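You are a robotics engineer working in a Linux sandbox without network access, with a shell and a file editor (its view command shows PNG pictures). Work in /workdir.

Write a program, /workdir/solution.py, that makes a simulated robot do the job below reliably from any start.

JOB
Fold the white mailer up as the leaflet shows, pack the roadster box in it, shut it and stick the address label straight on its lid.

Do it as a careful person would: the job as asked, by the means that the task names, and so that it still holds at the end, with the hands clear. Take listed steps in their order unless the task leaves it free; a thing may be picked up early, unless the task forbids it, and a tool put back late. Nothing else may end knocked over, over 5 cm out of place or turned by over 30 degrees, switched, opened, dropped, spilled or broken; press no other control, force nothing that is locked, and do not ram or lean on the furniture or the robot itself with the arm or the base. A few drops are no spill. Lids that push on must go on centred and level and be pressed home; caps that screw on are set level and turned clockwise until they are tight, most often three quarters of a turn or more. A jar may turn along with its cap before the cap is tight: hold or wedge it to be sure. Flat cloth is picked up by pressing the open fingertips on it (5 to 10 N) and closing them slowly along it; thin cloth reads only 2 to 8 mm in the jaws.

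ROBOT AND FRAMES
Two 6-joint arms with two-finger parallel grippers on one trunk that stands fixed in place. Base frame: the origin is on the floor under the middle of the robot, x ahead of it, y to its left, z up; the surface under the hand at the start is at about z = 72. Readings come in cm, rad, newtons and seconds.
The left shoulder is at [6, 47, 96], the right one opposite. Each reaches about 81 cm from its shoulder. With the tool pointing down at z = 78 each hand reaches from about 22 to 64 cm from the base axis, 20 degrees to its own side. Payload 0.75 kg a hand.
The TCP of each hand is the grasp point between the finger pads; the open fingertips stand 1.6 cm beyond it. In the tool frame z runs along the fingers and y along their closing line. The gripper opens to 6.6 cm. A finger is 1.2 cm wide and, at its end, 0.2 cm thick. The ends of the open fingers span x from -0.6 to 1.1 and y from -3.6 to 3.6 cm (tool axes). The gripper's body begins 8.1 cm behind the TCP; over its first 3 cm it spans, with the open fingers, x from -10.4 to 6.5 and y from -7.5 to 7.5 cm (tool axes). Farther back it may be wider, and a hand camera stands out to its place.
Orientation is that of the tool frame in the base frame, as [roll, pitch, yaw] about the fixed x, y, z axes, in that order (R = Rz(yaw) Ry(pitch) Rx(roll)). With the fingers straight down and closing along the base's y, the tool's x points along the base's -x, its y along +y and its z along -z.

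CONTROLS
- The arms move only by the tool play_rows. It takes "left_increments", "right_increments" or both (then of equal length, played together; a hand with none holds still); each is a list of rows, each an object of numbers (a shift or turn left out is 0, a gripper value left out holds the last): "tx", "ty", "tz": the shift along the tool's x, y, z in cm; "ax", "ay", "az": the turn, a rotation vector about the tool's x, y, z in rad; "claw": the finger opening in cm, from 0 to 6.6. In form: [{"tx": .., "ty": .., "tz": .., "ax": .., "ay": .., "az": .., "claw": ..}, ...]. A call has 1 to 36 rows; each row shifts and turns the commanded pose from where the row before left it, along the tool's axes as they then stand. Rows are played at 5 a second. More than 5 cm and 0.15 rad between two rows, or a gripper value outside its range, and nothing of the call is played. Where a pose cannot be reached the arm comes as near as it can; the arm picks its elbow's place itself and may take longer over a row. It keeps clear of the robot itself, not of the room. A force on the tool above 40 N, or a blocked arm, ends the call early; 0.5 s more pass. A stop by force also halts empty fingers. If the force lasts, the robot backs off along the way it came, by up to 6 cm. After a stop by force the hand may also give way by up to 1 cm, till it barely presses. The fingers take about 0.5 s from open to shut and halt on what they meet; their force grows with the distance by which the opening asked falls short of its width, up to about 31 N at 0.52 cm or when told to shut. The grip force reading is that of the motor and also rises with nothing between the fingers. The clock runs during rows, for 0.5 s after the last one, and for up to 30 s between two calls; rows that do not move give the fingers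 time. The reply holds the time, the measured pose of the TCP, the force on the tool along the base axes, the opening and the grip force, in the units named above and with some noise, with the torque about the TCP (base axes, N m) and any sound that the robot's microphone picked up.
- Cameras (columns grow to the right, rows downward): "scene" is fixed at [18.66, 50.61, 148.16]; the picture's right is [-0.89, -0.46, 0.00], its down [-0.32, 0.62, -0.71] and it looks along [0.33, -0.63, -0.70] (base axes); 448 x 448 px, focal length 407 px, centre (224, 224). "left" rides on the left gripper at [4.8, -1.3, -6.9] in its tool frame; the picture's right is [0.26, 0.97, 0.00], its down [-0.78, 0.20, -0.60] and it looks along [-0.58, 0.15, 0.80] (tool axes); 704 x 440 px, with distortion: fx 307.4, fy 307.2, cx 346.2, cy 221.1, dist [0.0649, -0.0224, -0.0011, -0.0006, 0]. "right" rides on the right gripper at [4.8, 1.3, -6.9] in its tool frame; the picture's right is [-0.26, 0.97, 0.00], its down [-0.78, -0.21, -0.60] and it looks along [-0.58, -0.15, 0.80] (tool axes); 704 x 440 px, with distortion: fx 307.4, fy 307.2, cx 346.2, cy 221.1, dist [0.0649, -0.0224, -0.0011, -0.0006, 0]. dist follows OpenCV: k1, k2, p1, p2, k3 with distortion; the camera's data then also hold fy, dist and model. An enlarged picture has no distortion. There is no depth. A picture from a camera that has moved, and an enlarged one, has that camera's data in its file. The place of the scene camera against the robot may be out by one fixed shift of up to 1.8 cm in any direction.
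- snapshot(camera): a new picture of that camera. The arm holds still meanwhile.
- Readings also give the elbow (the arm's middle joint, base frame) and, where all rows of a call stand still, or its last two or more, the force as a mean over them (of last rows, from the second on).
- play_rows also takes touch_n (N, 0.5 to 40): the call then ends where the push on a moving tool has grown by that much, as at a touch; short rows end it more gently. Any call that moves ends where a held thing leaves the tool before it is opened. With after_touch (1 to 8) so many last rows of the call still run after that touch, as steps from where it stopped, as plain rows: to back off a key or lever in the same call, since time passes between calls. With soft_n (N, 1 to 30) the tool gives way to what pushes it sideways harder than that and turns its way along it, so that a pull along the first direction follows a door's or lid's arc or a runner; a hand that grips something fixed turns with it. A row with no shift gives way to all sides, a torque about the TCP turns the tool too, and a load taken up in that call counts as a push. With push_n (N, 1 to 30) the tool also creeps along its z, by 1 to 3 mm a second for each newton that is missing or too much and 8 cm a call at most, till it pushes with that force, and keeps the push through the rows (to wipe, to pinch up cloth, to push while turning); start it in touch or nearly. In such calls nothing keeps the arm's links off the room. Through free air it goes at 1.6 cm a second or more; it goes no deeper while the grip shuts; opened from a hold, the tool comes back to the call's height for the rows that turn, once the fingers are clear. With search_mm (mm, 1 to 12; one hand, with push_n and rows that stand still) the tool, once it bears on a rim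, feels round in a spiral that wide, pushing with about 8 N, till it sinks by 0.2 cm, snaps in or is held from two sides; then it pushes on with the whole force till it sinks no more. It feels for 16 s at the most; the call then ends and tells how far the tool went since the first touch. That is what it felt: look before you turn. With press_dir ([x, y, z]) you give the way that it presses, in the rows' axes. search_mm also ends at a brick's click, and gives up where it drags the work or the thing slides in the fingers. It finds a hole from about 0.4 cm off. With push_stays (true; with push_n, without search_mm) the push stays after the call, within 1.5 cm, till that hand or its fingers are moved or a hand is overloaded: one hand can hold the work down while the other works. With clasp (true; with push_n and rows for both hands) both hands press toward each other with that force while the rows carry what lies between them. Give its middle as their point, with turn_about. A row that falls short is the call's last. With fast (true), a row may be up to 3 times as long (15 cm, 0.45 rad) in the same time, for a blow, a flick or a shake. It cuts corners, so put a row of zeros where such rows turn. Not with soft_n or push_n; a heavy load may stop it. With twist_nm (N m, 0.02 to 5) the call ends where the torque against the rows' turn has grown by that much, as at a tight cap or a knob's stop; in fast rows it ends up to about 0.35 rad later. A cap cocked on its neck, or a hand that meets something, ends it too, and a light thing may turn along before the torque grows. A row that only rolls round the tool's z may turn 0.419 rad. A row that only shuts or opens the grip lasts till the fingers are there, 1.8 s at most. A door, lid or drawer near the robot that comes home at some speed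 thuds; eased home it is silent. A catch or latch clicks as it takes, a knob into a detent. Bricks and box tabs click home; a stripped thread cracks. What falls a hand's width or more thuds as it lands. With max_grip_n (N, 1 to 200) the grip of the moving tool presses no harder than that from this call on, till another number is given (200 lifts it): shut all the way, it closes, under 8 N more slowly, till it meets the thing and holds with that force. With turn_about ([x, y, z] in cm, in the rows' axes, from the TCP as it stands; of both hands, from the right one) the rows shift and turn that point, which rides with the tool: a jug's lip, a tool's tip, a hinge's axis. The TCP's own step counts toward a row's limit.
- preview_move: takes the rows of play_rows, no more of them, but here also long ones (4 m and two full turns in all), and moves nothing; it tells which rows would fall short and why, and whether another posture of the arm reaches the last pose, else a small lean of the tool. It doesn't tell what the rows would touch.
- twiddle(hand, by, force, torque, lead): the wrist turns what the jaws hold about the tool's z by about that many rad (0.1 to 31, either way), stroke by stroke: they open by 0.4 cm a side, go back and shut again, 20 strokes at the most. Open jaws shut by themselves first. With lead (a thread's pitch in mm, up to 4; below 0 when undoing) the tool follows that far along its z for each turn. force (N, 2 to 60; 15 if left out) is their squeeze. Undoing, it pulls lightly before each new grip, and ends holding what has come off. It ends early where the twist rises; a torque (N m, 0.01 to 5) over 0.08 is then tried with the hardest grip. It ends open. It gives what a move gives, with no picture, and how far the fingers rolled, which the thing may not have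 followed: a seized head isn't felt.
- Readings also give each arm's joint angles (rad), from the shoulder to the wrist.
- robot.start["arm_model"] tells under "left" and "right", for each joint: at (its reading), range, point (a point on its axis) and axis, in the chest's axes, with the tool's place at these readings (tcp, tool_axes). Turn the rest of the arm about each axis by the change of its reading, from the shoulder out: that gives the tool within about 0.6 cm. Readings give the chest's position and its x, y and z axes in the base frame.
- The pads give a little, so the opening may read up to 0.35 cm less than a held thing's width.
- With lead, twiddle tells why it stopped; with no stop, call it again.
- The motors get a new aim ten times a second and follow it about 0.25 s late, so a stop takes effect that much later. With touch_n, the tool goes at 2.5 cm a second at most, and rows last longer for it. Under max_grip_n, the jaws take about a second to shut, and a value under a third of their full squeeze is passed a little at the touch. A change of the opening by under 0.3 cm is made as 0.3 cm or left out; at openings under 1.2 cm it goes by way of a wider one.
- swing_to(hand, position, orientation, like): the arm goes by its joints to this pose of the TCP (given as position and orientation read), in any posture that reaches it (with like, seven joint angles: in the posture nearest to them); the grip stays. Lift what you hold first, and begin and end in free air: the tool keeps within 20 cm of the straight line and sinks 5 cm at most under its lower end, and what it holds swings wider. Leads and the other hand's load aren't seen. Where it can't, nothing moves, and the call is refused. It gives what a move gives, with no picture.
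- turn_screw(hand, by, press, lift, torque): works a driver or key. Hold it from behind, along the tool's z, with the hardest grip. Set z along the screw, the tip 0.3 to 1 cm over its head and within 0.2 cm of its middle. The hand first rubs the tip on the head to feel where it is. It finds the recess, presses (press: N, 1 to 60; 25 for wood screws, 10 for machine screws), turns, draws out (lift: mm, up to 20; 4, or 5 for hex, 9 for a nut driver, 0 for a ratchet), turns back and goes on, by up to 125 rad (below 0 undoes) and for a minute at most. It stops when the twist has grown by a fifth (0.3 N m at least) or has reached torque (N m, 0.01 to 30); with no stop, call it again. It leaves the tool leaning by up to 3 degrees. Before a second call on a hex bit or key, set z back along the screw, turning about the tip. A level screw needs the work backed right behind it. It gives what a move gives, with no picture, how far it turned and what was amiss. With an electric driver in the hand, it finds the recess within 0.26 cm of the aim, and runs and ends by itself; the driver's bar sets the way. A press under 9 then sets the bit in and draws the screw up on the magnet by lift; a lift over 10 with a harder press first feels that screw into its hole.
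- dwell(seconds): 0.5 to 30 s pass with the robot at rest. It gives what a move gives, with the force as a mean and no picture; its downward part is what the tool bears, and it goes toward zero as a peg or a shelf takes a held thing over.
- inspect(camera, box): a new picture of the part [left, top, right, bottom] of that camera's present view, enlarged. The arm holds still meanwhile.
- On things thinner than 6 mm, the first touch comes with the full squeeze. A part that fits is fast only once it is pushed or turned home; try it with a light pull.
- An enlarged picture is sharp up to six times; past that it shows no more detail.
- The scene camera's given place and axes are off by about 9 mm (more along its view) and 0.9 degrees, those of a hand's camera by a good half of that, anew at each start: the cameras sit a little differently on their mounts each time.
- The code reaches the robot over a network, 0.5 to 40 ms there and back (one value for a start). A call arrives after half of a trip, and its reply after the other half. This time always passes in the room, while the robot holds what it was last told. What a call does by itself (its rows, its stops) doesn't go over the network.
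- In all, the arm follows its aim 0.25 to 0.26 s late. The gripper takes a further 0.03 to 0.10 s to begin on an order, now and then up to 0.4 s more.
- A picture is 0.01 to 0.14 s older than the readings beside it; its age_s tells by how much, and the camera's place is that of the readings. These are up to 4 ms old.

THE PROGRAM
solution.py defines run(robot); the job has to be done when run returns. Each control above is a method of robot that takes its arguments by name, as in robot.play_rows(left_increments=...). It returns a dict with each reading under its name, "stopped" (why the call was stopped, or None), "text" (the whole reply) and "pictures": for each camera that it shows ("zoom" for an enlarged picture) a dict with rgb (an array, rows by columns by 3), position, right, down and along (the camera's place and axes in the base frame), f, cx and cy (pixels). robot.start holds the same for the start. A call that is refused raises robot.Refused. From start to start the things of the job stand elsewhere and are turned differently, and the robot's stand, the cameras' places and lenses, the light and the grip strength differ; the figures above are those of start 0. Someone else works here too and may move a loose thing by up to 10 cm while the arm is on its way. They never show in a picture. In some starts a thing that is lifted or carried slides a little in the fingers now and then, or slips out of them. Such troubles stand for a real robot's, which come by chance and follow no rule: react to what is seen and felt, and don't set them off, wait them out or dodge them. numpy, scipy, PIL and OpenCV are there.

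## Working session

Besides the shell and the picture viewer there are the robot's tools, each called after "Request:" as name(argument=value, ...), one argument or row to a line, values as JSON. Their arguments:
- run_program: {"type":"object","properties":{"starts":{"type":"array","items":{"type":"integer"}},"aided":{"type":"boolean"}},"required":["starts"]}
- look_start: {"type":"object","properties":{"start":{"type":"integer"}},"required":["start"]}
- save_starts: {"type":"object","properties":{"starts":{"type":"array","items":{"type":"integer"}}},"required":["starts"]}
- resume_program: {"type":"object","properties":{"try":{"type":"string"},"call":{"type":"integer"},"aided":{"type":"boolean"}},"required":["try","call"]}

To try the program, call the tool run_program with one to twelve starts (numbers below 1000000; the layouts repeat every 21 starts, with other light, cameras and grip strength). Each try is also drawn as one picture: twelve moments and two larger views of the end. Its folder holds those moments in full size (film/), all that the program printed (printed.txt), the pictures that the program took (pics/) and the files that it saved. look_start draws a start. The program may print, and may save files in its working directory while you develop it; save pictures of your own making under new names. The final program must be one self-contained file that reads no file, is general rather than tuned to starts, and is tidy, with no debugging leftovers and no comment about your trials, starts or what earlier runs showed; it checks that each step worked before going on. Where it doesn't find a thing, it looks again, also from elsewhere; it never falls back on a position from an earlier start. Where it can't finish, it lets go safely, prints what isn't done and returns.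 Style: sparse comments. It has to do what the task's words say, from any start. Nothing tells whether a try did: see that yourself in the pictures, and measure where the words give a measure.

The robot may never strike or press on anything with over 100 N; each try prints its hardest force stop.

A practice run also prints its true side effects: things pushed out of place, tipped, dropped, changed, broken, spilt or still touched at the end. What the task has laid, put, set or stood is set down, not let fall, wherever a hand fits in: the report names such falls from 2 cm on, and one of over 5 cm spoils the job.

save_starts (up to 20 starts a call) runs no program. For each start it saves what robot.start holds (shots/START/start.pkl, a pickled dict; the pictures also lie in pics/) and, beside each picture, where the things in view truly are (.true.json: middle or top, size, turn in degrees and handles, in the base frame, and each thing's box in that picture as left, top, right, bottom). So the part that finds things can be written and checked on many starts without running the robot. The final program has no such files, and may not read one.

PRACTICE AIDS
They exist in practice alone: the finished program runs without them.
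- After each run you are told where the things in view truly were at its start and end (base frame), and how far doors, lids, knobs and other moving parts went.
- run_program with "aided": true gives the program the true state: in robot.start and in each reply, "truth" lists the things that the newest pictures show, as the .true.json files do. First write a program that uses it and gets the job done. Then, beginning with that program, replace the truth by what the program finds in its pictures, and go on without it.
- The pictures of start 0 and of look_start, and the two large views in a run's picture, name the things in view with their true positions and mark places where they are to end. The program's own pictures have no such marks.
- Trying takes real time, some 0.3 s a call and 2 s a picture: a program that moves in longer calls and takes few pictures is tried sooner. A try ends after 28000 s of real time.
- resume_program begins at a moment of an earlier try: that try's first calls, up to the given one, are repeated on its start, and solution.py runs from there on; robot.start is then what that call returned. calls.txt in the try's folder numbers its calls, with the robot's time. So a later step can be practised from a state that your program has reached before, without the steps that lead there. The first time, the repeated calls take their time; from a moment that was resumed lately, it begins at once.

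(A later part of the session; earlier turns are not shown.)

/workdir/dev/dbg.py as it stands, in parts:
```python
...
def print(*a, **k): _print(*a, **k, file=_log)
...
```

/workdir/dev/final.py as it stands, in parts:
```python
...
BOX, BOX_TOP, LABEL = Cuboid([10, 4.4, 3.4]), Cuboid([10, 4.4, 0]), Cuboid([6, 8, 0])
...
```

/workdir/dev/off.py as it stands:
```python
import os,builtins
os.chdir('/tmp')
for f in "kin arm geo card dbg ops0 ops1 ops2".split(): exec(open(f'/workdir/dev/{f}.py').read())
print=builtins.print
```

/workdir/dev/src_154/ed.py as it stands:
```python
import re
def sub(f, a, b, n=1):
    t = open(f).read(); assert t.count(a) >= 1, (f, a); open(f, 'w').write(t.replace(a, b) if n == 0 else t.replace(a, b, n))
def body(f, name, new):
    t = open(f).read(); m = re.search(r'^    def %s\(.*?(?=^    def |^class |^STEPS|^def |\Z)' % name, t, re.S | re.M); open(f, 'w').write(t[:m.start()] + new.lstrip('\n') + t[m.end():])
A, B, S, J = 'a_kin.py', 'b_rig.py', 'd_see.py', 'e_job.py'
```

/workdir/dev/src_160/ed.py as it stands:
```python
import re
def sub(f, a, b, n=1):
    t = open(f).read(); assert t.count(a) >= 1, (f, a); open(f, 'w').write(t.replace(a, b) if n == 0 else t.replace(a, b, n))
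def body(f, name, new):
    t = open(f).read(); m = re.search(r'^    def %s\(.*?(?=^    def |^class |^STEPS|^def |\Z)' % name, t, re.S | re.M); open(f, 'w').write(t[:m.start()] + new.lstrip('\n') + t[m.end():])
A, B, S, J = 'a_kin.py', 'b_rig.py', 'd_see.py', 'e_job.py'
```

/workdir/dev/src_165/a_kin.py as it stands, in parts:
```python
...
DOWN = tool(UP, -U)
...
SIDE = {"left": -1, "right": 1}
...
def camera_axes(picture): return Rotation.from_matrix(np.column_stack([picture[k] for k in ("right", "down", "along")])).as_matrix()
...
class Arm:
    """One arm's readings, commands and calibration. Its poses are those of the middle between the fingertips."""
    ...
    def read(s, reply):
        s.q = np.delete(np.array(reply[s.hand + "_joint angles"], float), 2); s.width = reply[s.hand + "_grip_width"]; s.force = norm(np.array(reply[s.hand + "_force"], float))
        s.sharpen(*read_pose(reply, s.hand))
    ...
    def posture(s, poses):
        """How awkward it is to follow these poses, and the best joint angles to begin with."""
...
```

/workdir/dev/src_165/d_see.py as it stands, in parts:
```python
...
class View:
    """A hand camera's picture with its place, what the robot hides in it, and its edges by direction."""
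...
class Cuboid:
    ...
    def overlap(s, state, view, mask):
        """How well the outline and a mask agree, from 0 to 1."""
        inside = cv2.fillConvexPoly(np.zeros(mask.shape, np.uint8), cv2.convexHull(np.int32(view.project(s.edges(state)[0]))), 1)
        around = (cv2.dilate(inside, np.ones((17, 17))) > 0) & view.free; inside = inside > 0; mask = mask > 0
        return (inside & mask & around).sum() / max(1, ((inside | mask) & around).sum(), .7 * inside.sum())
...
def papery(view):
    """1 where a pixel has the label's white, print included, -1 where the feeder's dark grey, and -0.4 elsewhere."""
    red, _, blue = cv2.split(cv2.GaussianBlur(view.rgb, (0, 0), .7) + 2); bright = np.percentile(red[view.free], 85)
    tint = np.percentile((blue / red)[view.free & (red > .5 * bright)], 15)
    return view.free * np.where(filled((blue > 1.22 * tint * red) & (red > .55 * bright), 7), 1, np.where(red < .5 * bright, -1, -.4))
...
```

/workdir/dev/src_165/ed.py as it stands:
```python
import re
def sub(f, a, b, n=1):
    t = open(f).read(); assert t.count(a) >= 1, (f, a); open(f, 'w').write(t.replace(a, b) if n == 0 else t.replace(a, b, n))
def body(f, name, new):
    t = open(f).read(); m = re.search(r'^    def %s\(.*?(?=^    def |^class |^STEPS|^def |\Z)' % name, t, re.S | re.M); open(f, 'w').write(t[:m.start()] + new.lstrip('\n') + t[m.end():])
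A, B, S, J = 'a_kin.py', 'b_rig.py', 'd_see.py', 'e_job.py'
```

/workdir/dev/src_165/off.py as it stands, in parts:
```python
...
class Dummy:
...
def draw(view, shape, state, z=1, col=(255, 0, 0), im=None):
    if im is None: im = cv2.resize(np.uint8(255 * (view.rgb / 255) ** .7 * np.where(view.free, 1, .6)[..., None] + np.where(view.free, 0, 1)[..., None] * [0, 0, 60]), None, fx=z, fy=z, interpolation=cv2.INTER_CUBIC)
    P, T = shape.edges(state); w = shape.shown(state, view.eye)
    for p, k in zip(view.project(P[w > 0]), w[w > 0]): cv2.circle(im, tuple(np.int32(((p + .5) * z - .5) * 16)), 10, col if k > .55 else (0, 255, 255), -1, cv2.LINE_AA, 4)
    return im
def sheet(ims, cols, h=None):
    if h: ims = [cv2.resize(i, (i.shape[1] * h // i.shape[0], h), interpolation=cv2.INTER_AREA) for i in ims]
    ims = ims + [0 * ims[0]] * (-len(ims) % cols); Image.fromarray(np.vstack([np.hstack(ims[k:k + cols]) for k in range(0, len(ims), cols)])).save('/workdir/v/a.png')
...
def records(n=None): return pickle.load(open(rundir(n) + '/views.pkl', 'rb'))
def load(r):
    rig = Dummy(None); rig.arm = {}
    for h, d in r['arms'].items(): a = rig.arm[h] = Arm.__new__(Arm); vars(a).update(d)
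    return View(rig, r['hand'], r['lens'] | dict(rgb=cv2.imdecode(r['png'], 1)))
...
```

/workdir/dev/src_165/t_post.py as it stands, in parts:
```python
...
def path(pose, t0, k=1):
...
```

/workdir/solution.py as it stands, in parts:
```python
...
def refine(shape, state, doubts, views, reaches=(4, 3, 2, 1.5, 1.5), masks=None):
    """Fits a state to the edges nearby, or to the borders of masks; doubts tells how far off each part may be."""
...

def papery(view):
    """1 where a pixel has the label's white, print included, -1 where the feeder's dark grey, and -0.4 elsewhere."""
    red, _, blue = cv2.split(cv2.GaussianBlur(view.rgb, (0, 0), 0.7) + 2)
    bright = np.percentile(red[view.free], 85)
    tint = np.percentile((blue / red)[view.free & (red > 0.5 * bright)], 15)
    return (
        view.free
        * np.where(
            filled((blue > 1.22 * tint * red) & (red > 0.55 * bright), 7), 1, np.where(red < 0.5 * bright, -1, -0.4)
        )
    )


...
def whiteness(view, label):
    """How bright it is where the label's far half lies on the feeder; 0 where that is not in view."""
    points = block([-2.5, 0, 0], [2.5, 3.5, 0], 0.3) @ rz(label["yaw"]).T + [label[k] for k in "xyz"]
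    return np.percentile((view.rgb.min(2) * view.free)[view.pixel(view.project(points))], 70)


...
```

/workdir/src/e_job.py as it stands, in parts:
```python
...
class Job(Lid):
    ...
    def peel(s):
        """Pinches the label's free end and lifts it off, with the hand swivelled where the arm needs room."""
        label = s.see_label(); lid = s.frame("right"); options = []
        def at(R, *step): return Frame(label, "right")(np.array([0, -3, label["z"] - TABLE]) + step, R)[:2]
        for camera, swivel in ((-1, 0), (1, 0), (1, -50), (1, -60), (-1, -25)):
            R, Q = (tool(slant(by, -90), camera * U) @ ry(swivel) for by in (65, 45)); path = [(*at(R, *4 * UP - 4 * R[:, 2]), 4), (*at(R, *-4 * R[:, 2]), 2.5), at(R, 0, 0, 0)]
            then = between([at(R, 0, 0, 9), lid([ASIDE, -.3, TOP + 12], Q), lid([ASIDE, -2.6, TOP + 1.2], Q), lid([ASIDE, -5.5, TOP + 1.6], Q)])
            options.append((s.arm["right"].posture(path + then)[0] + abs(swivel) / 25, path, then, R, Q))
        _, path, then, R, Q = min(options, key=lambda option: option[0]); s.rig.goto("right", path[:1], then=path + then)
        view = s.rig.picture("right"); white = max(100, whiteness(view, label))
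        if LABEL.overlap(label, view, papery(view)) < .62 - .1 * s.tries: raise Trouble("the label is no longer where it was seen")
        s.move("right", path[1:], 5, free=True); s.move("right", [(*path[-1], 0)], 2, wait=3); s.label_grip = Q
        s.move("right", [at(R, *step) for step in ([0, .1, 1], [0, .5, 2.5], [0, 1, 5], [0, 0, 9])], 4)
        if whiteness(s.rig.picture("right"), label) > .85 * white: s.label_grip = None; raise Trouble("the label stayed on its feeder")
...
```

View /workdir/v/a.png

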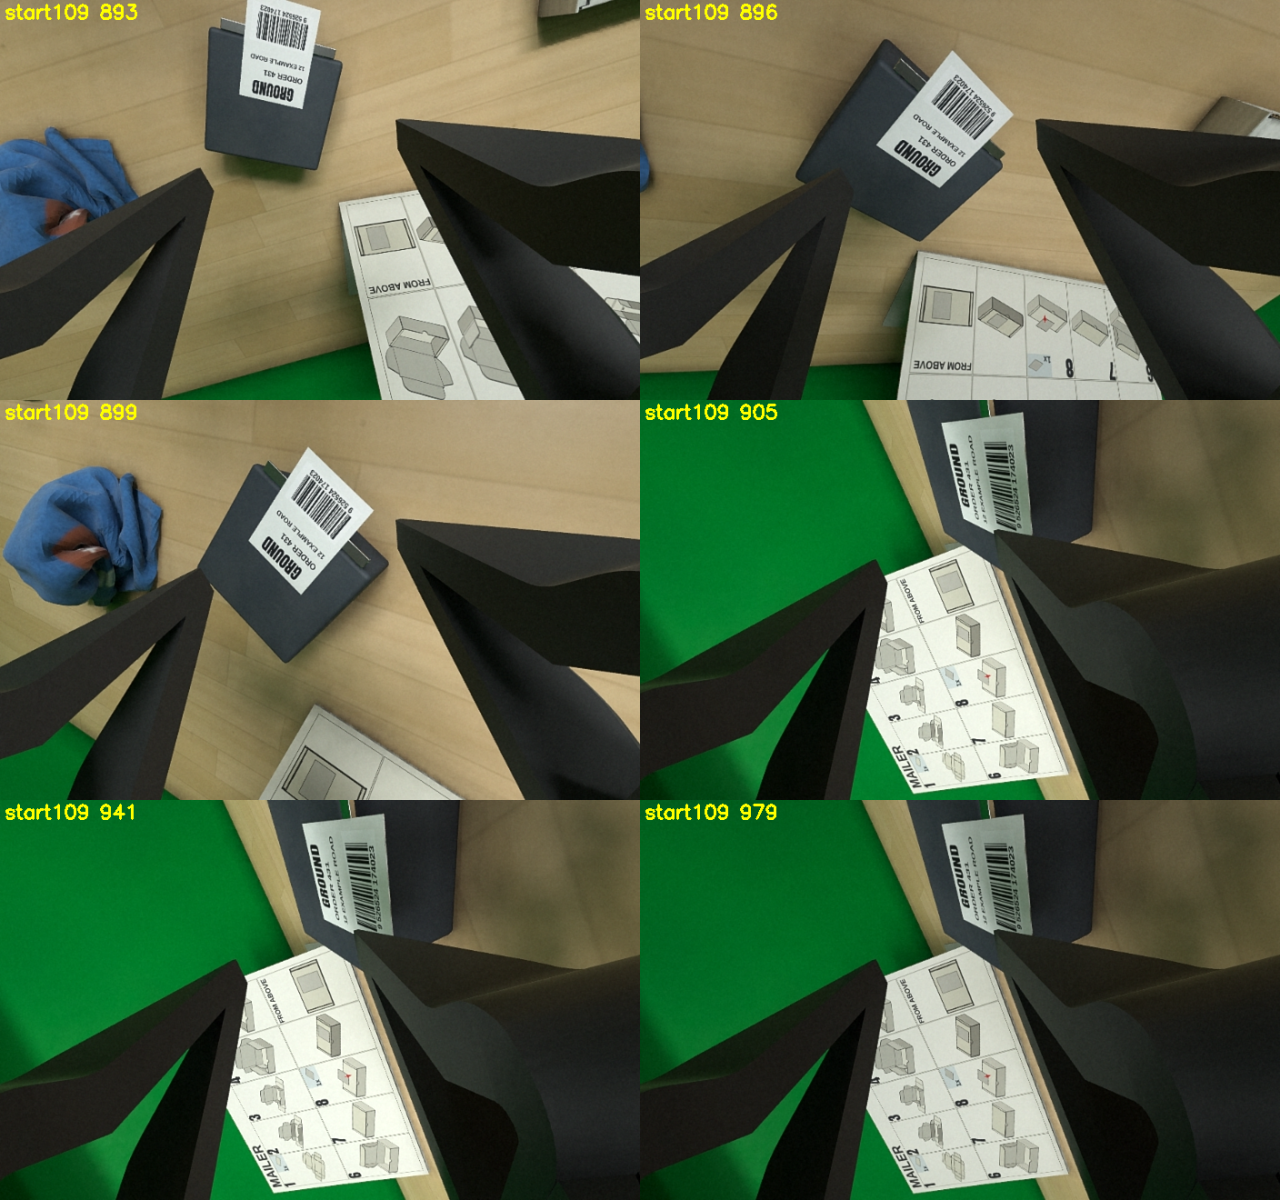

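```bash
cd /workdir; python3 - <<'E'
import cv2,numpy as np
im=cv2.imread('runs/172_start109/pics/905_right.png')[...,::-1].astype(float)
print(im.shape)
k=704/640
for n,(x,y) in dict(label_shadow=(1012,440),label_shadow2=(985,425),label_lit=(948,430),feeder=(1060,470),feeder2=(930,420),leaflet=(1000,610),table=(1180,470)).items():
    X,Y=int((x-640)*k),int((y-400)*k); print(n,im[Y-1:Y+2,X-1:X+2].mean((0,1)).round())
E
grep -n "TROUBLE 604" -B8 -A12 runs/171_start105/log.txt | cut -c1-200; ls runs/172_start115 runs/172_start116; cat runs/172_start115/printed.txt; python3 - <<'E'
import os
for k in (115,116):
    p=sorted(os.listdir(f'/workdir/runs/172_start{k}/pics'),key=lambda s:int(s.split('_')[0])); print(k,[x[:-4] for x in p if x.endswith('png')])
E
```

```text
(440, 704, 3)
label_shadow [148. 163. 150.]
label_shadow2 [152. 166. 152.]
label_lit [197. 209. 200.]
feeder [35. 37. 36.]
feeder2 [49. 58. 60.]
leaflet [226. 229. 212.]
table [104.  95.  65.]
53-  ! 554 stopped in row 3 (right hand): the held thing left the tool
54-  ! 556 heard: click, click
55-  [560] roll right: x=35.3 F=89 RFE=89 RBE=89 RO=89 RT=82 RI=97
56-  fit 582 r2.4 0.44 x=36.7-0.02 y=-0.3+0.03 yaw=-90+0.7 LT=84+14 LI=95-24 RT=82+13 RI=97-28 | lid=-18 RO=90 RT=95 RI=69
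57-== pack @585 sim 845 real 900 cpu 61
58-  fit 594 r2.4 0.36 x=36.7+0.15 y=-0.3+0.18 yaw=-90+0.5 LT=84+13 LI=95-24 RT=82+14 RI=97-28 | lid=-18 flap=-1
59-  box 598 true 57.4 19.7 z1.7 89 -0.1 +0.5 +1
60-  box 602 true 57.4 19.7 z1.7 89 +0.0 +0.3 +1
61:TROUBLE 604 take_box < set_in < pack Trouble('the roadster box is not held')
62-     l tip [19.83 20.65  1.26] err [-0.13 -0.14 -0.44] w 0.0
63-     r tip [ 37.69 -11.33  22.71] err [-0.09 -0.16 -0.29] w 6.59
64-  [605] trouble: x=36.7 y=-0.3 yaw=-90 LI=95
65-  fit 627 r2.4 0.37 x=36.7+0.15 y=-0.3+0.17 yaw=-90+0.5 LT=84+13 LI=95-25 RT=82+14 RI=97-28 | lid=-17 flap=-3
66-  box 631 true 66.0 22.4 z1.7 85 -0.3 +0.7 +2
67-  box 642 true 60.1 25.4 z1.7 70 -0.2 +0.7 +1
68-  box 647 true 60.1 25.4 z1.7 70 -0.2 +0.3 +1
69-  [650] take_box: 
70-  carried [-0.05  0.12  0.34] w 4.33 
71-  carried [-0.04  0.17  0.4 ] w 4.33 
72-  fit 665 r2.4 0.35 x=36.6+0.06 y=-0.3+0.11 yaw=-90+0.7 LT=84+12 LI=95-25 RT=82+14 RI=97-28 | lid=-18 flap=1
73-  box 668 true 37.0 0.3 z2.0 90 +0.2 +0.2 +1
runs/172_start115:
calls.txt
film
film.png
pics
printed.txt
solution.py

runs/172_start116:
calls.txt
film
film.png
pics
printed.txt
solution.py
Trying again: the roadster box is not held
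115 ['000_scene', '000_left', '000_right', '006_left', '009_left', '013_left', '018_right', '021_right', '025_right', '030_left', '034_left', '058_left', '062_left', '076_left', '112_left', '117_left', '122_left', '126_left', '131_left', '134_left', '139_left', '146_right', '150_right', '155_right', '159_right', '164_right', '167_right', '171_right', '199_left', '204_left', '208_left', '213_left', '218_left', '222_left', '227_left', '233_right', '238_right', '242_right', '246_right', '252_right', '256_right', '260_right', '266_left', '269_left', '294_left', '297_left', '320_left', '324_left', '327_left', '330_left', '354_left', '357_left', '395_left', '400_left', '409_left', '414_left', '433_left', '438_left', '460_left', '466_left', '525_left', '530_left', '540_right', '545_right', '563_right', '568_right', '590_right', '596_right', '646_right', '651_right', '660_left', '664_left', '668_left', '672_left', '684_left', '688_left', '693_left', '697_left', '701_left', '716_left', '721_left', '749_left', '753_left', '757_left', '761_left', '775_right', '780_right', '816_left', '821_left', '824_left', '827_left', '857_left', '860_left', '870_left', '873_left', '876_left', '879_left', '899_left', '902_left', '906_left', '909_left', '915_right', '918_right', '921_right', '926_right', '931_right', '934_left', '937_left', '958_left', '961_left', '965_left', '968_left', '991_left', '994_left']
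116 ['000_scene', '000_left', '000_right', '006_left', '009_left', '013_left', '016_left', '021_right', '025_right', '029_right', '034_left', '038_left', '051_left', '080_left', '085_left', '090_left', '096_left', '101_left', '104_left', '109_left', '116_right', '120_right', '125_right', '130_right', '136_right', '140_right', '145_right', '150_left', '154_left', '180_left', '183_left', '208_left', '211_left', '214_left', '217_left', '242_left', '246_left', '284_left', '289_left', '298_left', '303_left', '322_left', '328_left', '350_left', '356_left', '406_left', '412_left', '421_right', '426_right', '445_right', '450_right', '472_right', '478_right', '529_right', '534_right', '542_left', '546_left', '550_left', '555_left', '575_left', '579_left', '583_left', '587_left', '599_left', '603_left', '607_left', '610_left', '613_left', '629_left', '634_left', '662_left', '666_left', '670_left', '674_left', '687_right', '692_right', '729_left', '733_left', '737_left', '740_left', '771_left', '775_left', '785_left', '788_left', '791_left', '794_left', '814_left', '817_left', '822_left', '825_left', '830_right', '833_right', '836_right', '841_right', '846_right', '849_left', '852_left', '873_left', '876_left', '880_left', '883_left', '906_left', '909_left']
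```

```bash
cd /workdir/src; cat off.py; sed -n 222,233p d_see.py | cut -c1-240; sed -n 250,258p d_see.py | cut -c1-260; cat ../runs/172_start109/pics/905_right.json | head -c 900
```

```text
import glob, pickle, json, time, sys, os
from PIL import Image
for _f in sorted(glob.glob('/workdir/src/[a-f]_*.py')): exec(compile(open(_f).read(), _f, 'exec'))
np.set_printoptions(precision=2, suppress=True, linewidth=200)
class Dummy:
    def __init__(s, st): s.start = st
def draw(view, shape, state, z=1, col=(255, 0, 0), im=None):
    if im is None: im = cv2.resize(np.uint8(255 * (view.rgb / 255) ** .7 * np.where(view.free, 1, .6)[..., None] + np.where(view.free, 0, 1)[..., None] * [0, 0, 60]), None, fx=z, fy=z, interpolation=cv2.INTER_CUBIC)
    P, T = shape.edges(state); w = shape.shown(state, view.eye)
    for p, k in zip(view.project(P[w > 0]), w[w > 0]): cv2.circle(im, tuple(np.int32(((p + .5) * z - .5) * 16)), 10, col if k > .55 else (0, 255, 255), -1, cv2.LINE_AA, 4)
    return im
def sheet(ims, cols, h=None):
    if h: ims = [cv2.resize(i, (i.shape[1] * h // i.shape[0], h), interpolation=cv2.INTER_AREA) for i in ims]
    ims = ims + [0 * ims[0]] * (-len(ims) % cols); Image.fromarray(np.vstack([np.hstack(ims[k:k + cols]) for k in range(0, len(ims), cols)])).save('/workdir/v/a.png')
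def rundir(n=None):
    ds = sorted(glob.glob('/workdir/runs/*'), key=os.path.getmtime)
    return ds[-1] if n is None else glob.glob(f'/workdir/runs/{n:03d}_*' if isinstance(n, int) else f'/workdir/runs/{n}')[0]
def records(n=None): return pickle.load(open(rundir(n) + '/views.pkl', 'rb'))
def load(r):
    rig = Dummy(None); rig.arm = {}
    for h, d in r['arms'].items(): a = rig.arm[h] = Arm.__new__(Arm); vars(a).update(d)
    return View(rig, r['hand'], r['lens'] | dict(rgb=cv2.imdecode(r['png'], 1)))
def tagged(im, t): im = np.ascontiguousarray(im); cv2.putText(im, t, (5, 20), 0, .7, (255, 255, 0), 2); return im
def raw(r): return tagged(cv2.imdecode(r['png'], 1), f"{r['n']} {r['hand'][0]} {r['stage']}")
def job_at(run, key):
    """A job with the state of a mark; its rig only records waypoints."""
    m = pickle.loads(pickle.load(open(glob.glob(f'/workdir/runs/{run}')[0] + '/marks.pkl', 'rb'))[key]['blob'])
    s = Job.__new__(Job); vars(s).update(m['job']); s.rig = Rig.__new__(Rig); vars(s.rig).update(m['rig']); s.rig.arm = s.arm = {}; s.rig.heard = ''
    for h, d in m['arms'].items(): a = s.arm[h] = Arm.__new__(Arm); vars(a).update(d)
    return s
def joints(arm, path, flip=False):
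    q = arm.solve(*path[0][:2], np.zeros(6))
    if q is None: return None
    if flip: q = wrap(q * [1, 1, 1, 1, -1, 1] + [0, 0, 0, np.pi, 0, np.pi])
    out = []
    for p, R, *_ in path:
        q = arm.solve(p, R, q); out.append(q)
        if q is None: return None
    return np.array(out)
            axes = np.roll(np.eye(3), -axis - 1, 0) * [[1], [side], [side]]; a, b, c = np.abs(axes) @ s.half
            if not a * b: continue
            points, along = outline_bits([(-a, -b), (a, -b), (a, b), (-a, b)], .25)
            bits.append(np.stack([points + c * UP, along, 0 * along + UP, np.cross(unit(along), UP)]) @ axes)
        s.points, s.along, s.faces, s.beside = np.concatenate(bits, 1)
    def frame(s, state): return rz(state["yaw"]), np.array([state[k] for k in "xyz"])
    def edges(s, state):
        R, t = s.frame(state)
        return s.points @ R.T + t, s.along @ R.T
    def shown(s, state, eye):
        R, t = s.frame(state); toward = R.T @ (eye - t) - s.points
        return 1. * ((toward * s.faces).sum(1) > 0) * (((toward * s.beside).sum(1) < 0) | (s.half[2] == 0))
def find_box(view):
    """The box's sides show their colours in some lights only, so its top alone is tried too."""
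    xs, ys = np.arange(15, 68, .4), np.arange(-30, 52, .4); mask = gaudy(view); fits = []
    _, pose = best_match(view.flatten(mask, TABLE + 3.4, xs, ys), xs, ys, [(rectangle(6, 3.4), 1.5, -.5), (rectangle(6, 3.4), 0, 0), (rectangle(5, 2.2), 0, 1)], range(0, 180, 10))
    for shape in (BOX, BOX_TOP):
        state = refine(shape, pose | dict(z=TABLE + 3.4 - shape.half[2]), dict(x=2, y=2, yaw=20), [view], (25, 20, 12, 8, 6), [mask])
        fits.append((shape.overlap(state, view, mask), state))
    share, state = max(fits, key=lambda fit: fit[0])
    return state if share > .7 else None
{"position": [27.2, -36.01, 88.29], "right": [-0.2006, 0.3918, -0.8979], "down": [-0.0298, 0.9137, 0.4053], "along": [0.9792, 0.1081, -0.1717], "f": 307.4, "cx": 346.2, "cy": 221.1, "fy": 307.2, "dist": [0.0649, -0.0224, -0.0011, -0.0006, 0], "model": "radial", "age_s": 0.11}
```

```bash
cd /workdir/src; cat > x11.py <<'E'
exec(open('/workdir/src/off.py').read())
def tint(rgb, free):
    red, _, blue = cv2.split(cv2.GaussianBlur(rgb, (0, 0), .7) + 2); bright = np.percentile(red[free], 85)
    return round(float(bright)), round(float(np.percentile((blue / red)[free & (red > .5 * bright)], 15)),2)
for n in (893,896,899,905):
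    rgb=np.float32(cv2.imread(f'/workdir/runs/172_start109/pics/{n}_right.png')[...,::-1]); print(n,tint(rgb,rgb.max(2)>40))
ds=sorted(glob.glob('/workdir/runs/17[01]_*')+glob.glob('/workdir/runs/16[0-9]_*'))
for d in ds:
    if not os.path.exists(d+'/views.pkl'): continue
    rs=[r for r in pickle.load(open(d+'/views.pkl','rb')) if r['stage']=='stick' and r['hand']=='right']
    if len(rs)<4: continue
    out=[]
    for r in rs[:5]:
        rgb=np.float32(cv2.imdecode(r['png'],1)); out.append(tint(rgb,rgb.max(2)>40))
    print(os.path.basename(d),out)
E
python3 x11.py; python3 - <<'E'
import cv2,numpy as np
ims=[]
for k,ns in ((115,(672,693,697)),(116,(555,583,587))):
    for n in ns:
        i=cv2.resize(cv2.imread(f'/workdir/runs/172_start{k}/pics/{n}_left.png'),(480,300)); cv2.putText(i,f'{k} {n}',(5,20),0,.7,(0,255,255),2); ims.append(i)
cv2.imwrite('/workdir/v/a.png',np.vstack([np.hstack(ims[:3]),np.hstack(ims[3:])]))
E
```

```text
893 (193, 0.62)
896 (181, 0.62)
899 (183, 0.63)
905 (208, 0.65)
160_start42 [(168, 0.65), (157, 0.65), (169, 0.65), (127, 0.64), (143, 0.66)]
160_start44 [(175, 0.59), (184, 0.59), (178, 0.59), (164, 0.6), (174, 0.59)]
160_start45 [(179, 0.59), (187, 0.59), (185, 0.59), (182, 0.59), (168, 0.6)]
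160_start47 [(161, 0.61), (160, 0.61), (141, 0.6), (155, 0.63), (157, 0.62)]
160_start48 [(215, 0.63), (212, 0.64), (214, 0.63), (182, 0.62), (175, 0.63)]
160_start49 [(178, 0.58), (195, 0.6), (189, 0.59), (181, 0.6), (186, 0.59)]
160_start51 [(214, 0.63), (213, 0.63), (200, 0.62), (200, 0.63), (191, 0.63)]
160_start53 [(177, 0.6), (203, 0.6), (197, 0.6), (198, 0.6), (186, 0.6)]
160_start58 [(193, 0.68), (194, 0.69), (207, 0.69), (183, 0.7), (158, 0.71)]
160_start60 [(188, 0.62), (202, 0.63), (195, 0.62), (176, 0.61), (142, 0.62)]
160_start61 [(161, 0.6), (196, 0.61), (186, 0.61), (167, 0.62), (166, 0.6)]
165_start64 [(238, 0.39), (231, 0.39), (231, 0.38), (205, 0.38), (181, 0.39)]
165_start66 [(193, 0.58), (188, 0.58), (188, 0.57), (189, 0.58), (163, 0.59)]
165_start71 [(182, 0.61), (184, 0.61), (182, 0.61), (158, 0.61), (147, 0.62)]
165_start73 [(220, 0.57), (212, 0.57), (217, 0.57), (188, 0.57), (156, 0.57)]
165_start75 [(192, 0.6), (185, 0.6), (177, 0.6), (175, 0.6), (195, 0.61)]
165_start77 [(221, 0.56), (205, 0.56), (201, 0.56), (203, 0.56), (167, 0.56)]
165_start79 [(197, 0.56), (203, 0.56), (210, 0.57), (210, 0.58), (157, 0.58)]
165_start81 [(147, 0.62), (146, 0.62), (145, 0.61), (126, 0.6), (121, 0.62)]
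165_start83 [(184, 0.57), (203, 0.58), (193, 0.57), (171, 0.58), (148, 0.58)]
165_start85 [(196, 0.61), (194, 0.61), (193, 0.6), (173, 0.6), (139, 0.61)]
165_start87 [(208, 0.58), (217, 0.58), (208, 0.57), (199, 0.58), (166, 0.58)]
171_start100 [(194, 0.59), (195, 0.58), (195, 0.59), (185, 0.6), (180, 0.6)]
171_start101 [(220, 0.53), (213, 0.53), (222, 0.53), (213, 0.53), (190, 0.54)]
171_start102 [(156, 0.59), (181, 0.6), (160, 0.59), (137, 0.58), (141, 0.6)]
171_start103 [(182, 0.55), (190, 0.57), (195, 0.57), (185, 0.57), (203, 0.58)]
171_start104 [(164, 0.53), (186, 0.54), (178, 0.54), (177, 0.54), (151, 0.56)]
171_start105 [(171, 0.6), (175, 0.6), (165, 0.6), (156, 0.6), (129, 0.61)]
171_start106 [(234, 0.56), (225, 0.57), (206, 0.55), (199, 0.56), (151, 0.56)]
171_start107 [(196, 0.59), (194, 0.6), (184, 0.6), (182, 0.6), (186, 0.6)]
171_start108 [(209, 0.6), (198, 0.59), (170, 0.59), (186, 0.6), (151, 0.6)]
171_start88 [(256, 0.64), (244, 0.64), (238, 0.64), (209, 0.64), (204, 0.63)]
171_start92 [(196, 0.62), (205, 0.63), (202, 0.63), (171, 0.62), (152, 0.63)]
171_start94 [(178, 0.63), (154, 0.62), (201, 0.63), (157, 0.62), (151, 0.63)]
```

View /workdir/v/a.png

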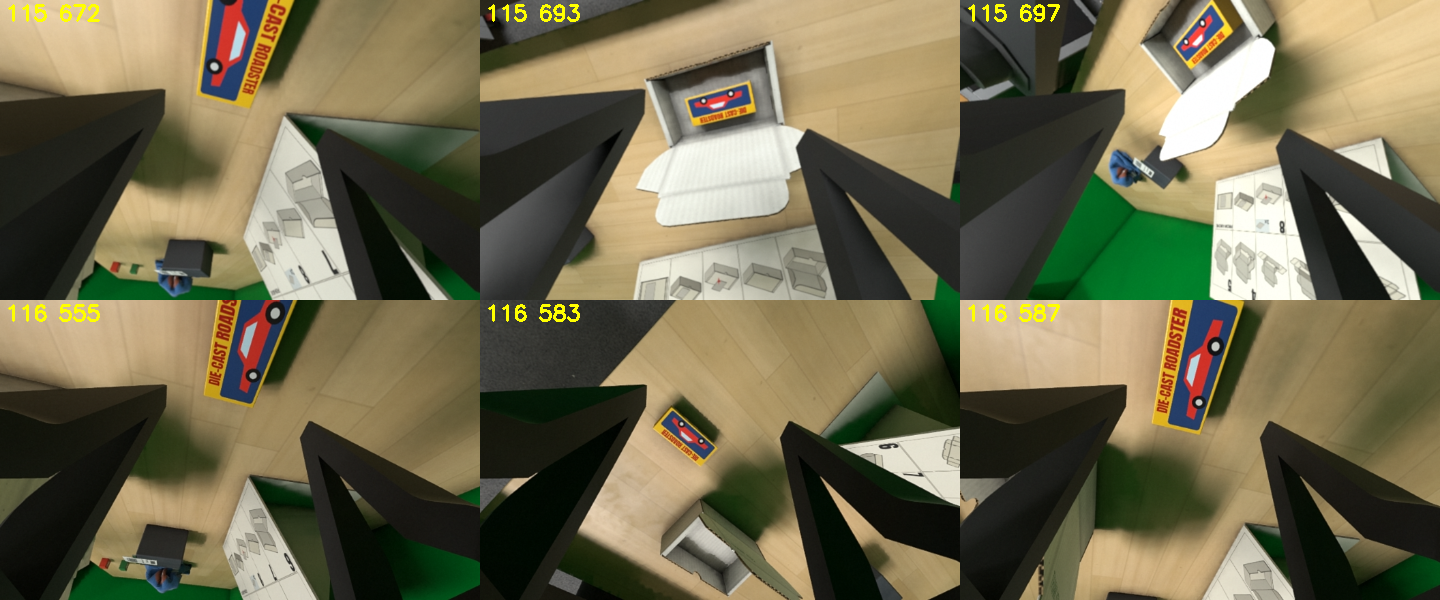

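```bash
cd /workdir/src; sed -n 60,148p a_kin.py | cut -c1-230; cat > x12.py <<'E'
exec(open('/workdir/src/off.py').read())
st=pickle.load(open('/workdir/shots/8/start.pkl','rb'))
def view_of(run,n):
    rig=Dummy(None); rig.arm={h:Arm(h,st) for h in SIDE}
    pic=json.load(open(f'/workdir/runs/{run}/pics/{n}_right.json')); pic['rgb']=np.array(Image.open(f'/workdir/runs/{run}/pics/{n}_right.png').convert('RGB'))
    a=rig.arm['right']; R=camera_axes(pic)@a.mount[1].T; p=np.array(pic['position'])-R@a.mount[0]
    c,a.q=a.posture([(p,R)]); a.width=4 if n in (905,941) else 6.6
    l=rig.arm['left']; c,l.q=l.posture([(np.array([26,38,95.]),DOWN)])
    v=View(rig,'right',pic); print(n,v.eye,pic['position'],a.q); return v
lab=dict(x=41.1,y=-39.3,z=79.5,yaw=-119); ims=[]
for n in (899,905):
    v=view_of('172_start109',n); m=papery(v); print(LABEL.overlap(lab,v,m))
    red, _, blue = cv2.split(cv2.GaussianBlur(v.rgb, (0, 0), .7) + 2); bright = np.percentile(red[v.free], 85); print(bright,np.percentile((blue / red)[v.free & (red > .5 * bright)], 15))
    ims+=[draw(v,LABEL,lab),np.uint8(np.dstack([(m+1)*127]*3))]
sheet(ims,2)
E
python3 x12.py
```

```text
    return np.maximum(points[:, 0] - 18.5, points[:, 2] - 84).min()
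def shoulder(hand): return np.array([6, -47 * SIDE[hand], 96.0])
def links(hand, q):
    """A point on each joint's axis, the axes, and the tool's axes."""
    side = SIDE[hand]; d = np.degrees(q)
    Z = rz(side * d[0]); A = Z @ ry(d[1] + d[2] - 90); B = A @ rx(side * d[3]); D = B @ ry(d[4])
    top = shoulder(hand); elbow = top + UPPER * Z @ [np.sin(q[1] + BEND), 0, np.cos(q[1] + BEND)]; wrist = elbow + FORE * A[:, 0]
    axes = np.array([side * Z[:, 2], Z[:, 1], Z[:, 1], side * A[:, 0], B[:, 1], side * D[:, 0]])
    return np.array([top, top, elbow, wrist, wrist, wrist]), axes, D @ rx(side * d[5]) @ FLANGE
def forward(hand, q):
    at, _, R = links(hand, q)
    return at[5] + HAND * R[:, 2], R
def inverse(hand, p, R, near):
    side = SIDE[hand]; wrist = p - HAND * R[:, 2] - shoulder(hand); far = norm(wrist)
    if not 5 < far < UPPER + FORE - .05: return None
    yaw = np.arctan2(wrist[1], wrist[0]); rise = np.arcsin(wrist[2] / far)
    lift = np.pi / 2 - rise - BEND - np.arccos((UPPER ** 2 + far ** 2 - FORE ** 2) / (2 * UPPER * far))
    pitch = np.arccos((FORE ** 2 + far ** 2 - UPPER ** 2) / (2 * FORE * far)) - rise
    W = (rz(np.degrees(yaw)) @ ry(np.degrees(pitch))).T @ R @ FLANGE.T; found = []
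    for k in (1, -1):
        q = np.array([side * yaw, lift, pitch + np.pi / 2 - lift, side * np.arctan2(k * W[1, 0], -k * W[2, 0]), k * np.arccos(np.clip(W[0, 0], -1, 1)), side * np.arctan2(k * W[0, 1], k * W[0, 2])])
        q[3::2] = near[3::2] + wrap(q[3::2] - near[3::2]); found.append(q)
    return min(found, key=lambda q: np.abs(q - near).sum())
def jacobian(hand, q):
    at, axes, R = links(hand, q)
    return np.cross(axes, at[5] + R @ (TIP + HAND * UP) - at).T / 100
def leeway(q): return min((q - LIMITS[0]).min(), (LIMITS[1] - q).min())
def read_pose(reply, hand): return np.array(reply[hand + "_position"], float), Rotation.from_euler("xyz", reply[hand + "_orientation"]).as_matrix()
def camera_axes(picture): return Rotation.from_matrix(np.column_stack([picture[k] for k in ("right", "down", "along")])).as_matrix()
class Trouble(Exception):
    """A step cannot go on as planned."""
class Refusal(Trouble):
    """The robot would not make a move."""
class Arm:
    """One arm's readings, commands and calibration. Its poses are those of the middle between the fingertips."""
    def __init__(s, hand, start):
        s.hand = hand; s.errors = np.zeros(18); s.learnt = np.zeros((2, 6))
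        p, R = read_pose(start, hand); picture = start["pictures"][hand]
        s.mount = R.T @ (picture["position"] - p) - TIP, R.T @ camera_axes(picture)
        s.read(start); s.claw = min(s.width, OPEN); s.settle(s.q, s.q, np.zeros(6))
    def read(s, reply):
        s.q = np.delete(np.array(reply[s.hand + "_joint angles"], float), 2); s.width = reply[s.hand + "_grip_width"]; s.force = norm(np.array(reply[s.hand + "_force"], float))
        s.sharpen(*read_pose(reply, s.hand))
    def sharpen(s, p, R):
        """The tool's pose is read more finely than the joints."""
        q = inverse(s.hand, p, R, s.q)
        if q is not None and np.abs(q - s.q).max() < .02: s.q = q
    def settle(s, wanted, ordered, run):
        s.wanted, s.ordered, s.run = wanted, ordered, run
        s.goal, s.push, s.preload = s.pose(wanted), ZERO, np.zeros(6)
    def lag(s, q, run):
        """How far gravity and friction leave each joint from its command after it has run that way."""
        at, axes, R = links(s.hand, q); weights = ((.75, at[2], 2), (.4, at[3], 3), (.9, at[5] + R @ [-1, 0, 7], 6))
        load = -.0981 * sum(mass * np.cross(axes, p - at)[:, 2] * (np.arange(6) < joints) for mass, p, joints in weights)
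        sag = load * [0, .185, .11, .35, .38, .3]; band = np.abs(load) * [0, .1, .045, 0, 0, 0] + [.18, .5, .35, .1, .28, .15]
        return np.where(run > 0, np.radians(sag - band) + s.learnt[0], np.radians(sag + band) + s.learnt[1])
    def learn(s):
        miss = np.clip(s.q - s.ordered - s.lag(s.q, s.run), -.015, .015)
        s.learnt += .3 * miss * [s.run > .012, s.run < -.012]
    def foot(s):
        B = rot(s.errors[9:12]); middle = np.array([35, 0, TABLE])
        return B, middle - B @ middle + s.errors[6:9]
    def pose(s, q=None):
        p, R = forward(s.hand, (s.q if q is None else q) + s.errors[:6]); B, t = s.foot()
        return B @ (p + R @ TIP) + t, B @ R
    def camera(s, q):
        p, R = s.pose(q)
        return p + R @ (s.mount[0] + s.errors[12:15]), R @ rot(s.errors[15:]) @ s.mount[1]
    def solve(s, p, R, near):
        B, t = s.foot(); q = inverse(s.hand, B.T @ (p - R @ TIP - t), B.T @ R, near + s.errors[:6])
        return None if q is None else q - s.errors[:6]
    def parts(s, q, opening):
        at = links(s.hand, q + s.errors[:6])[0]; cube = block([-3.5] * 3, [3.5] * 3, 8)
        return hand_parts(*s.pose(q), opening) + [np.vstack([cube + p for p in np.linspace(a, b, 8)]) for a, b in (at[1:3], at[2:4])]
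    def posture(s, poses):
        """How awkward it is to follow these poses, and the best joint angles to begin with."""
        best = np.inf, None; first = s.solve(*poses[0][:2], np.zeros(6))
        if first is None: return best
        crowding = 5 * max(0, 1.5 - min(off_platform(CORNERS @ R.T + p) for p, R, *_ in poses))
        crowding += max(0, 19 - min(norm((p - (HAND + TIP[2]) * R[:, 2] - shoulder(s.hand))[:2]) for p, R, *_ in poses))
        for q in (first, wrap(first * [1, 1, 1, 1, -1, 1] + [0, 0, 0, np.pi, 0, np.pi])):
            Q = [q]; bend = q[4]
            for p, R, *_ in poses:
                Q.append(s.solve(p, R, Q[-1]))
                if Q[-1] is None: return best
            Q = np.array(Q[1:]); twist = np.abs(Q).max(0); jump = np.abs(np.diff(Q[:, 3], prepend=Q[0, 3])).max()
            cost = crowding + 1.2 * twist[3] + .3 * twist[5] + 1.5 * (bend < 0) + 100 * max(0, .15 - leeway(Q)) + 3 * max(0, jump - .6) + 12 * max(0, .6 - Q[:, 2].min())
            if cost < best[0]: best = cost, Q[0]
        return best
899 [ 39.19 -30.92  98.93] [39.19, -30.92, 98.93] [ 0.5   0.5   1.46 -0.29  1.7   0.16]
0.5717740677172726
182.57925 0.62950754
905 [ 27.2  -36.01  88.29] [27.2, -36.01, 88.29] [ 1.    0.32  2.49 -1.48  1.19  1.19]
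0.20687946776134192
218.92798 0.73606473
```

View /workdir/v/a.png

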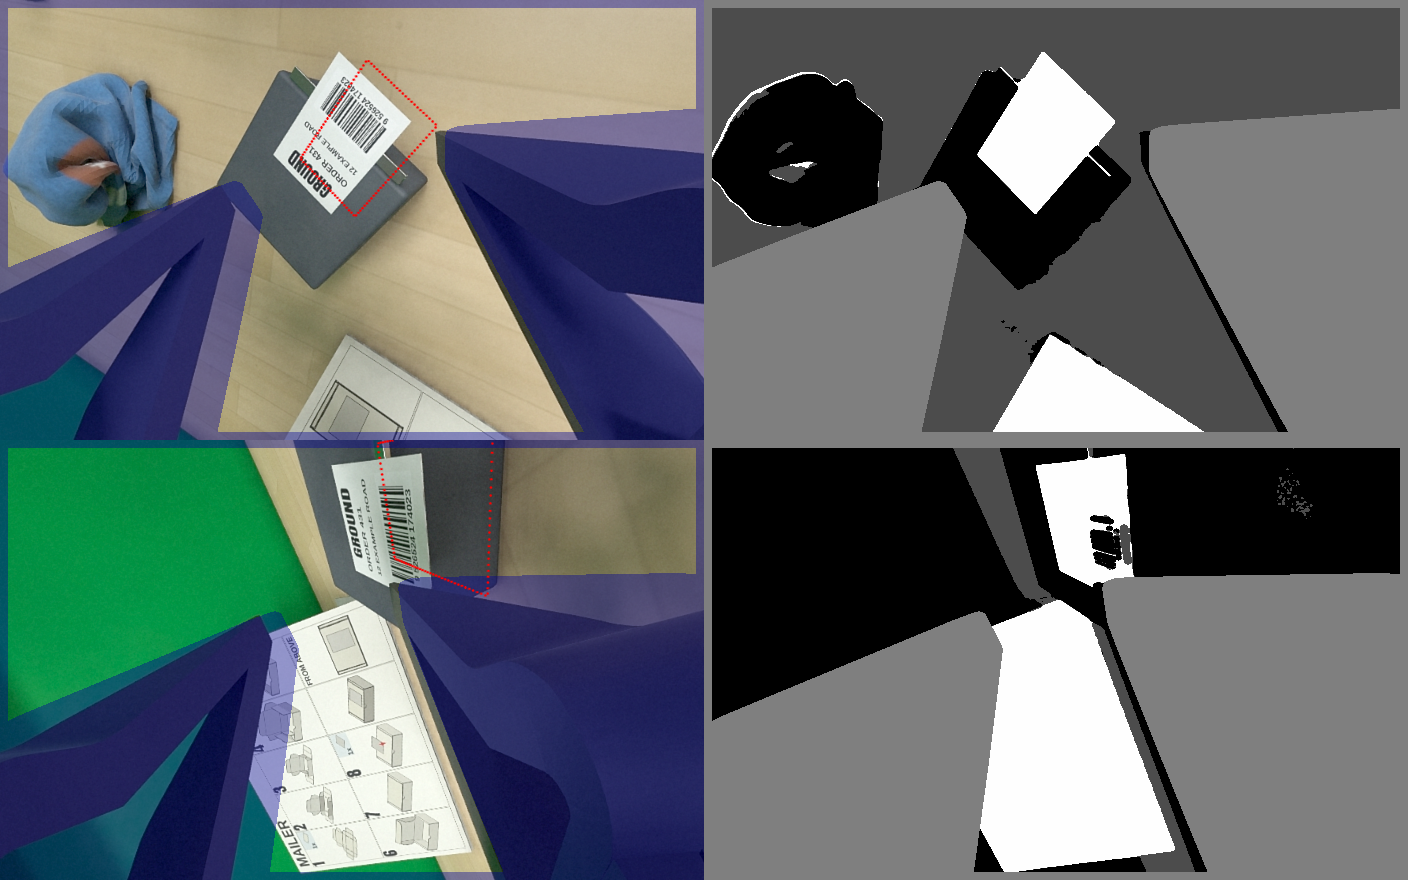

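```bash
cd /workdir/src; cat > x13.py <<'E'
exec(open('/workdir/src/x12.py').read().split("lab=dict")[0])
def tint(v):
    red, _, blue = cv2.split(cv2.GaussianBlur(v.rgb, (0, 0), .7) + 2); bright = np.percentile(red[v.free], 85)
    return np.percentile((blue / red)[v.free & (red > .5 * bright)], [3,8,12,15,18,25])
ims=[]
for run in ('171_start88',):
    rs=[r for r in records(run) if r['stage']=='stick' and r['hand']=='right']; v=load(rs[3]); print(run,rs[3]['n'],tint(v)); ims+=[draw(v,LABEL,dict(x=41.1,y=-39.3,z=79.5,yaw=-119)),np.uint8(np.dstack([(papery(v)+1)*127]*3))]
    w=view_of('172_start109',905); print(tint(w))
    w.free=v.free; print('with a calibrated finger mask',tint(w)); ims+=[np.uint8(w.rgb),np.uint8(np.dstack([(papery(w)+1)*127]*3))]
sheet(ims,2)
E
python3 x13.py
```

```text
171_start88 873 [0.63 0.66 0.67 0.68 0.92 0.94]
905 [ 27.2  -36.01  88.29] [27.2, -36.01, 88.29] [ 1.    0.32  2.49 -1.48  1.19  1.19]
[0.62 0.64 0.68 0.74 0.9  0.92]
with a calibrated finger mask [0.62 0.64 0.9  0.91 0.92 0.94]
```

View /workdir/v/a.png

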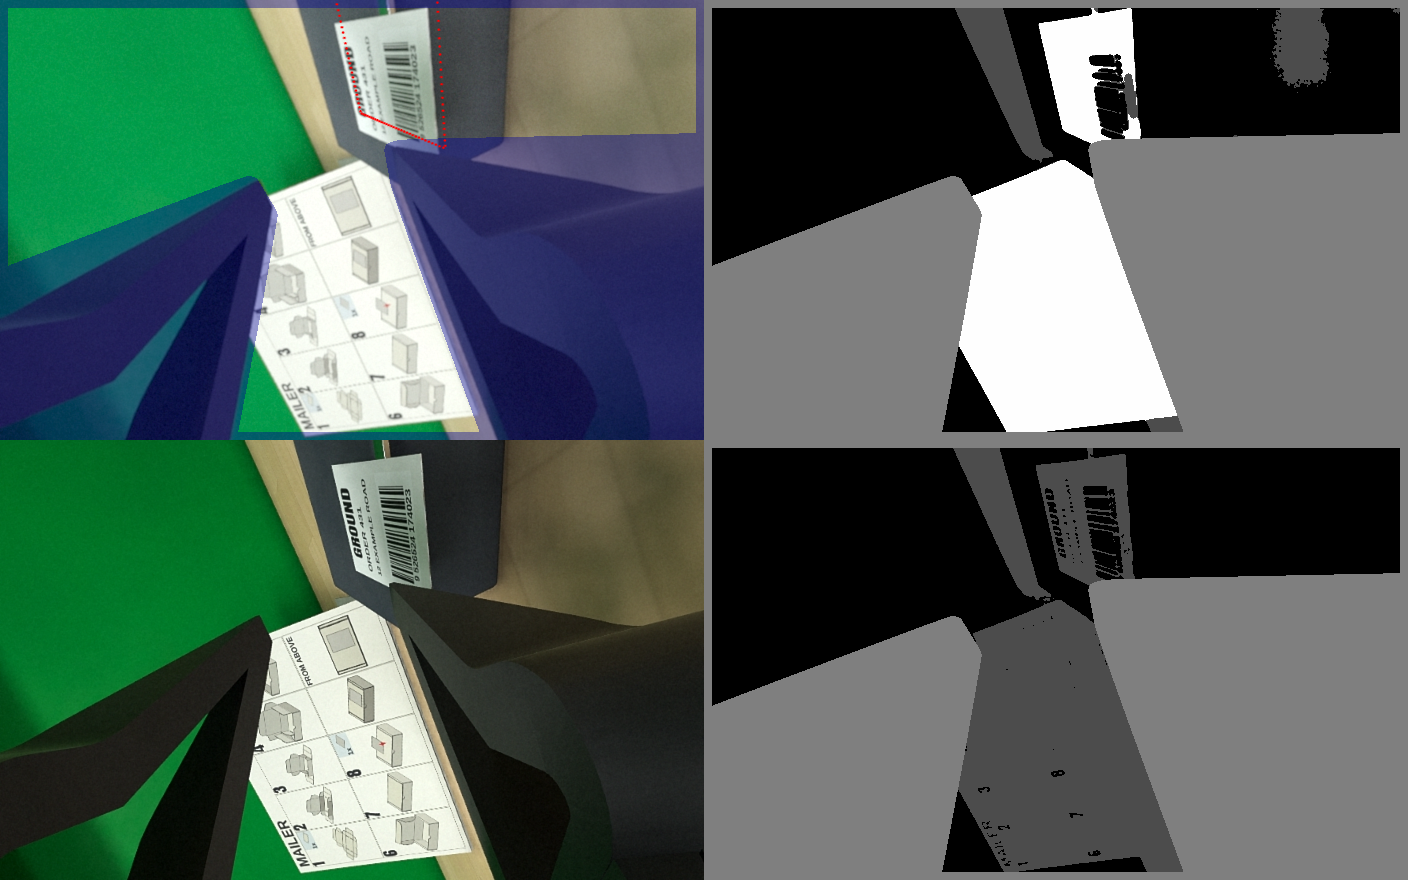

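```bash
cd /workdir/src; python3 - <<'E'
exec(open('ed.py').read())
sub(S,'''def papery(view):
    """1 where a pixel has the label's white, print included, -1 where the feeder's dark grey, and -0.4 elsewhere."""''','''def papery(view, wood=15):
    """1 for the label's white, print included, -1 for the feeder's dark grey, and -0.4 elsewhere.

    The table's colour is the reference; wood is the least percentage of the lit pixels that show the table.
    """''')
sub(S,'(red > .5 * bright)], 15)','(red > .5 * bright)], wood)')
sub(J,'''        if LABEL.overlap(label, view, papery(view)) < .62 - .1 * s.tries: raise''','''        share = max(LABEL.overlap(label, view, papery(view, wood)) for wood in (15, 2))
        if share < .62 - .16 * s.tries: raise''')
E
cat > x14.py <<'E'
exec(open('/workdir/src/x12.py').read().split("lab=dict")[0])
rs=[r for r in records('171_start88') if r['stage']=='stick' and r['hand']=='right']; v=load(rs[3])
lab=refine(LABEL,dict(x=41.1,y=-39.3,z=79.5,yaw=-119),dict(x=2,y=2,z=1,yaw=10),[load(r) for r in rs[1:3]],(15,10,6,6),[papery(load(r)) for r in rs[1:3]])
print('88',[round(LABEL.overlap(lab,v,papery(v,w)),2) for w in (15,2)])
for n in (905,941,979):
    v.rgb=np.float32(np.array(Image.open(f'/workdir/runs/172_start109/pics/{n}_right.png').convert('RGB')))
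    print(n,[round(LABEL.overlap(lab,v,papery(v,w)),2) for w in (15,2)],'moved 5 cm',[round(LABEL.overlap(lab|dict(y=lab['y']+d),v,papery(v,2)),2) for d in (-5,5)], whiteness(v,lab))
E
python3 x14.py; python3 build.py /workdir/solution.py; diff ../dev/final_172.py ../solution.py; cp ../solution.py ../dev/final_173.py; python3 -c "import ast;ast.parse(open('/workdir/solution.py').read())"
```

```text
88 [np.float64(0.68), np.float64(0.68)]
905 [np.float64(0.0), np.float64(0.69)] moved 5 cm [np.float64(0.45), np.float64(0.15)] 186.0
941 [np.float64(0.0), np.float64(0.68)] moved 5 cm [np.float64(0.44), np.float64(0.14)] 191.0
979 [np.float64(0.0), np.float64(0.64)] moved 5 cm [np.float64(0.45), np.float64(0.13)] 164.0
unused: __call__
2397 lines
1241,1242c1241,1245
< def papery(view):
<     """1 where a pixel has the label's white, print included, -1 where the feeder's dark grey, and -0.4 elsewhere."""
---
> def papery(view, wood=15):
>     """1 for the label's white, print included, -1 for the feeder's dark grey, and -0.4 elsewhere.
> 
>     The table's colour is the reference; wood is the least percentage of the lit pixels that show the table.
>     """
1245c1248
<     tint = np.percentile((blue / red)[view.free & (red > 0.5 * bright)], 15)
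---
>     tint = np.percentile((blue / red)[view.free & (red > 0.5 * bright)], wood)
2292c2295,2296
<         if LABEL.overlap(label, view, papery(view)) < 0.62 - 0.1 * self.tries:
---
>         share = max((LABEL.overlap(label, view, papery(view, wood)) for wood in (15, 2)))
>         if share < 0.62 - 0.16 * self.tries:
```

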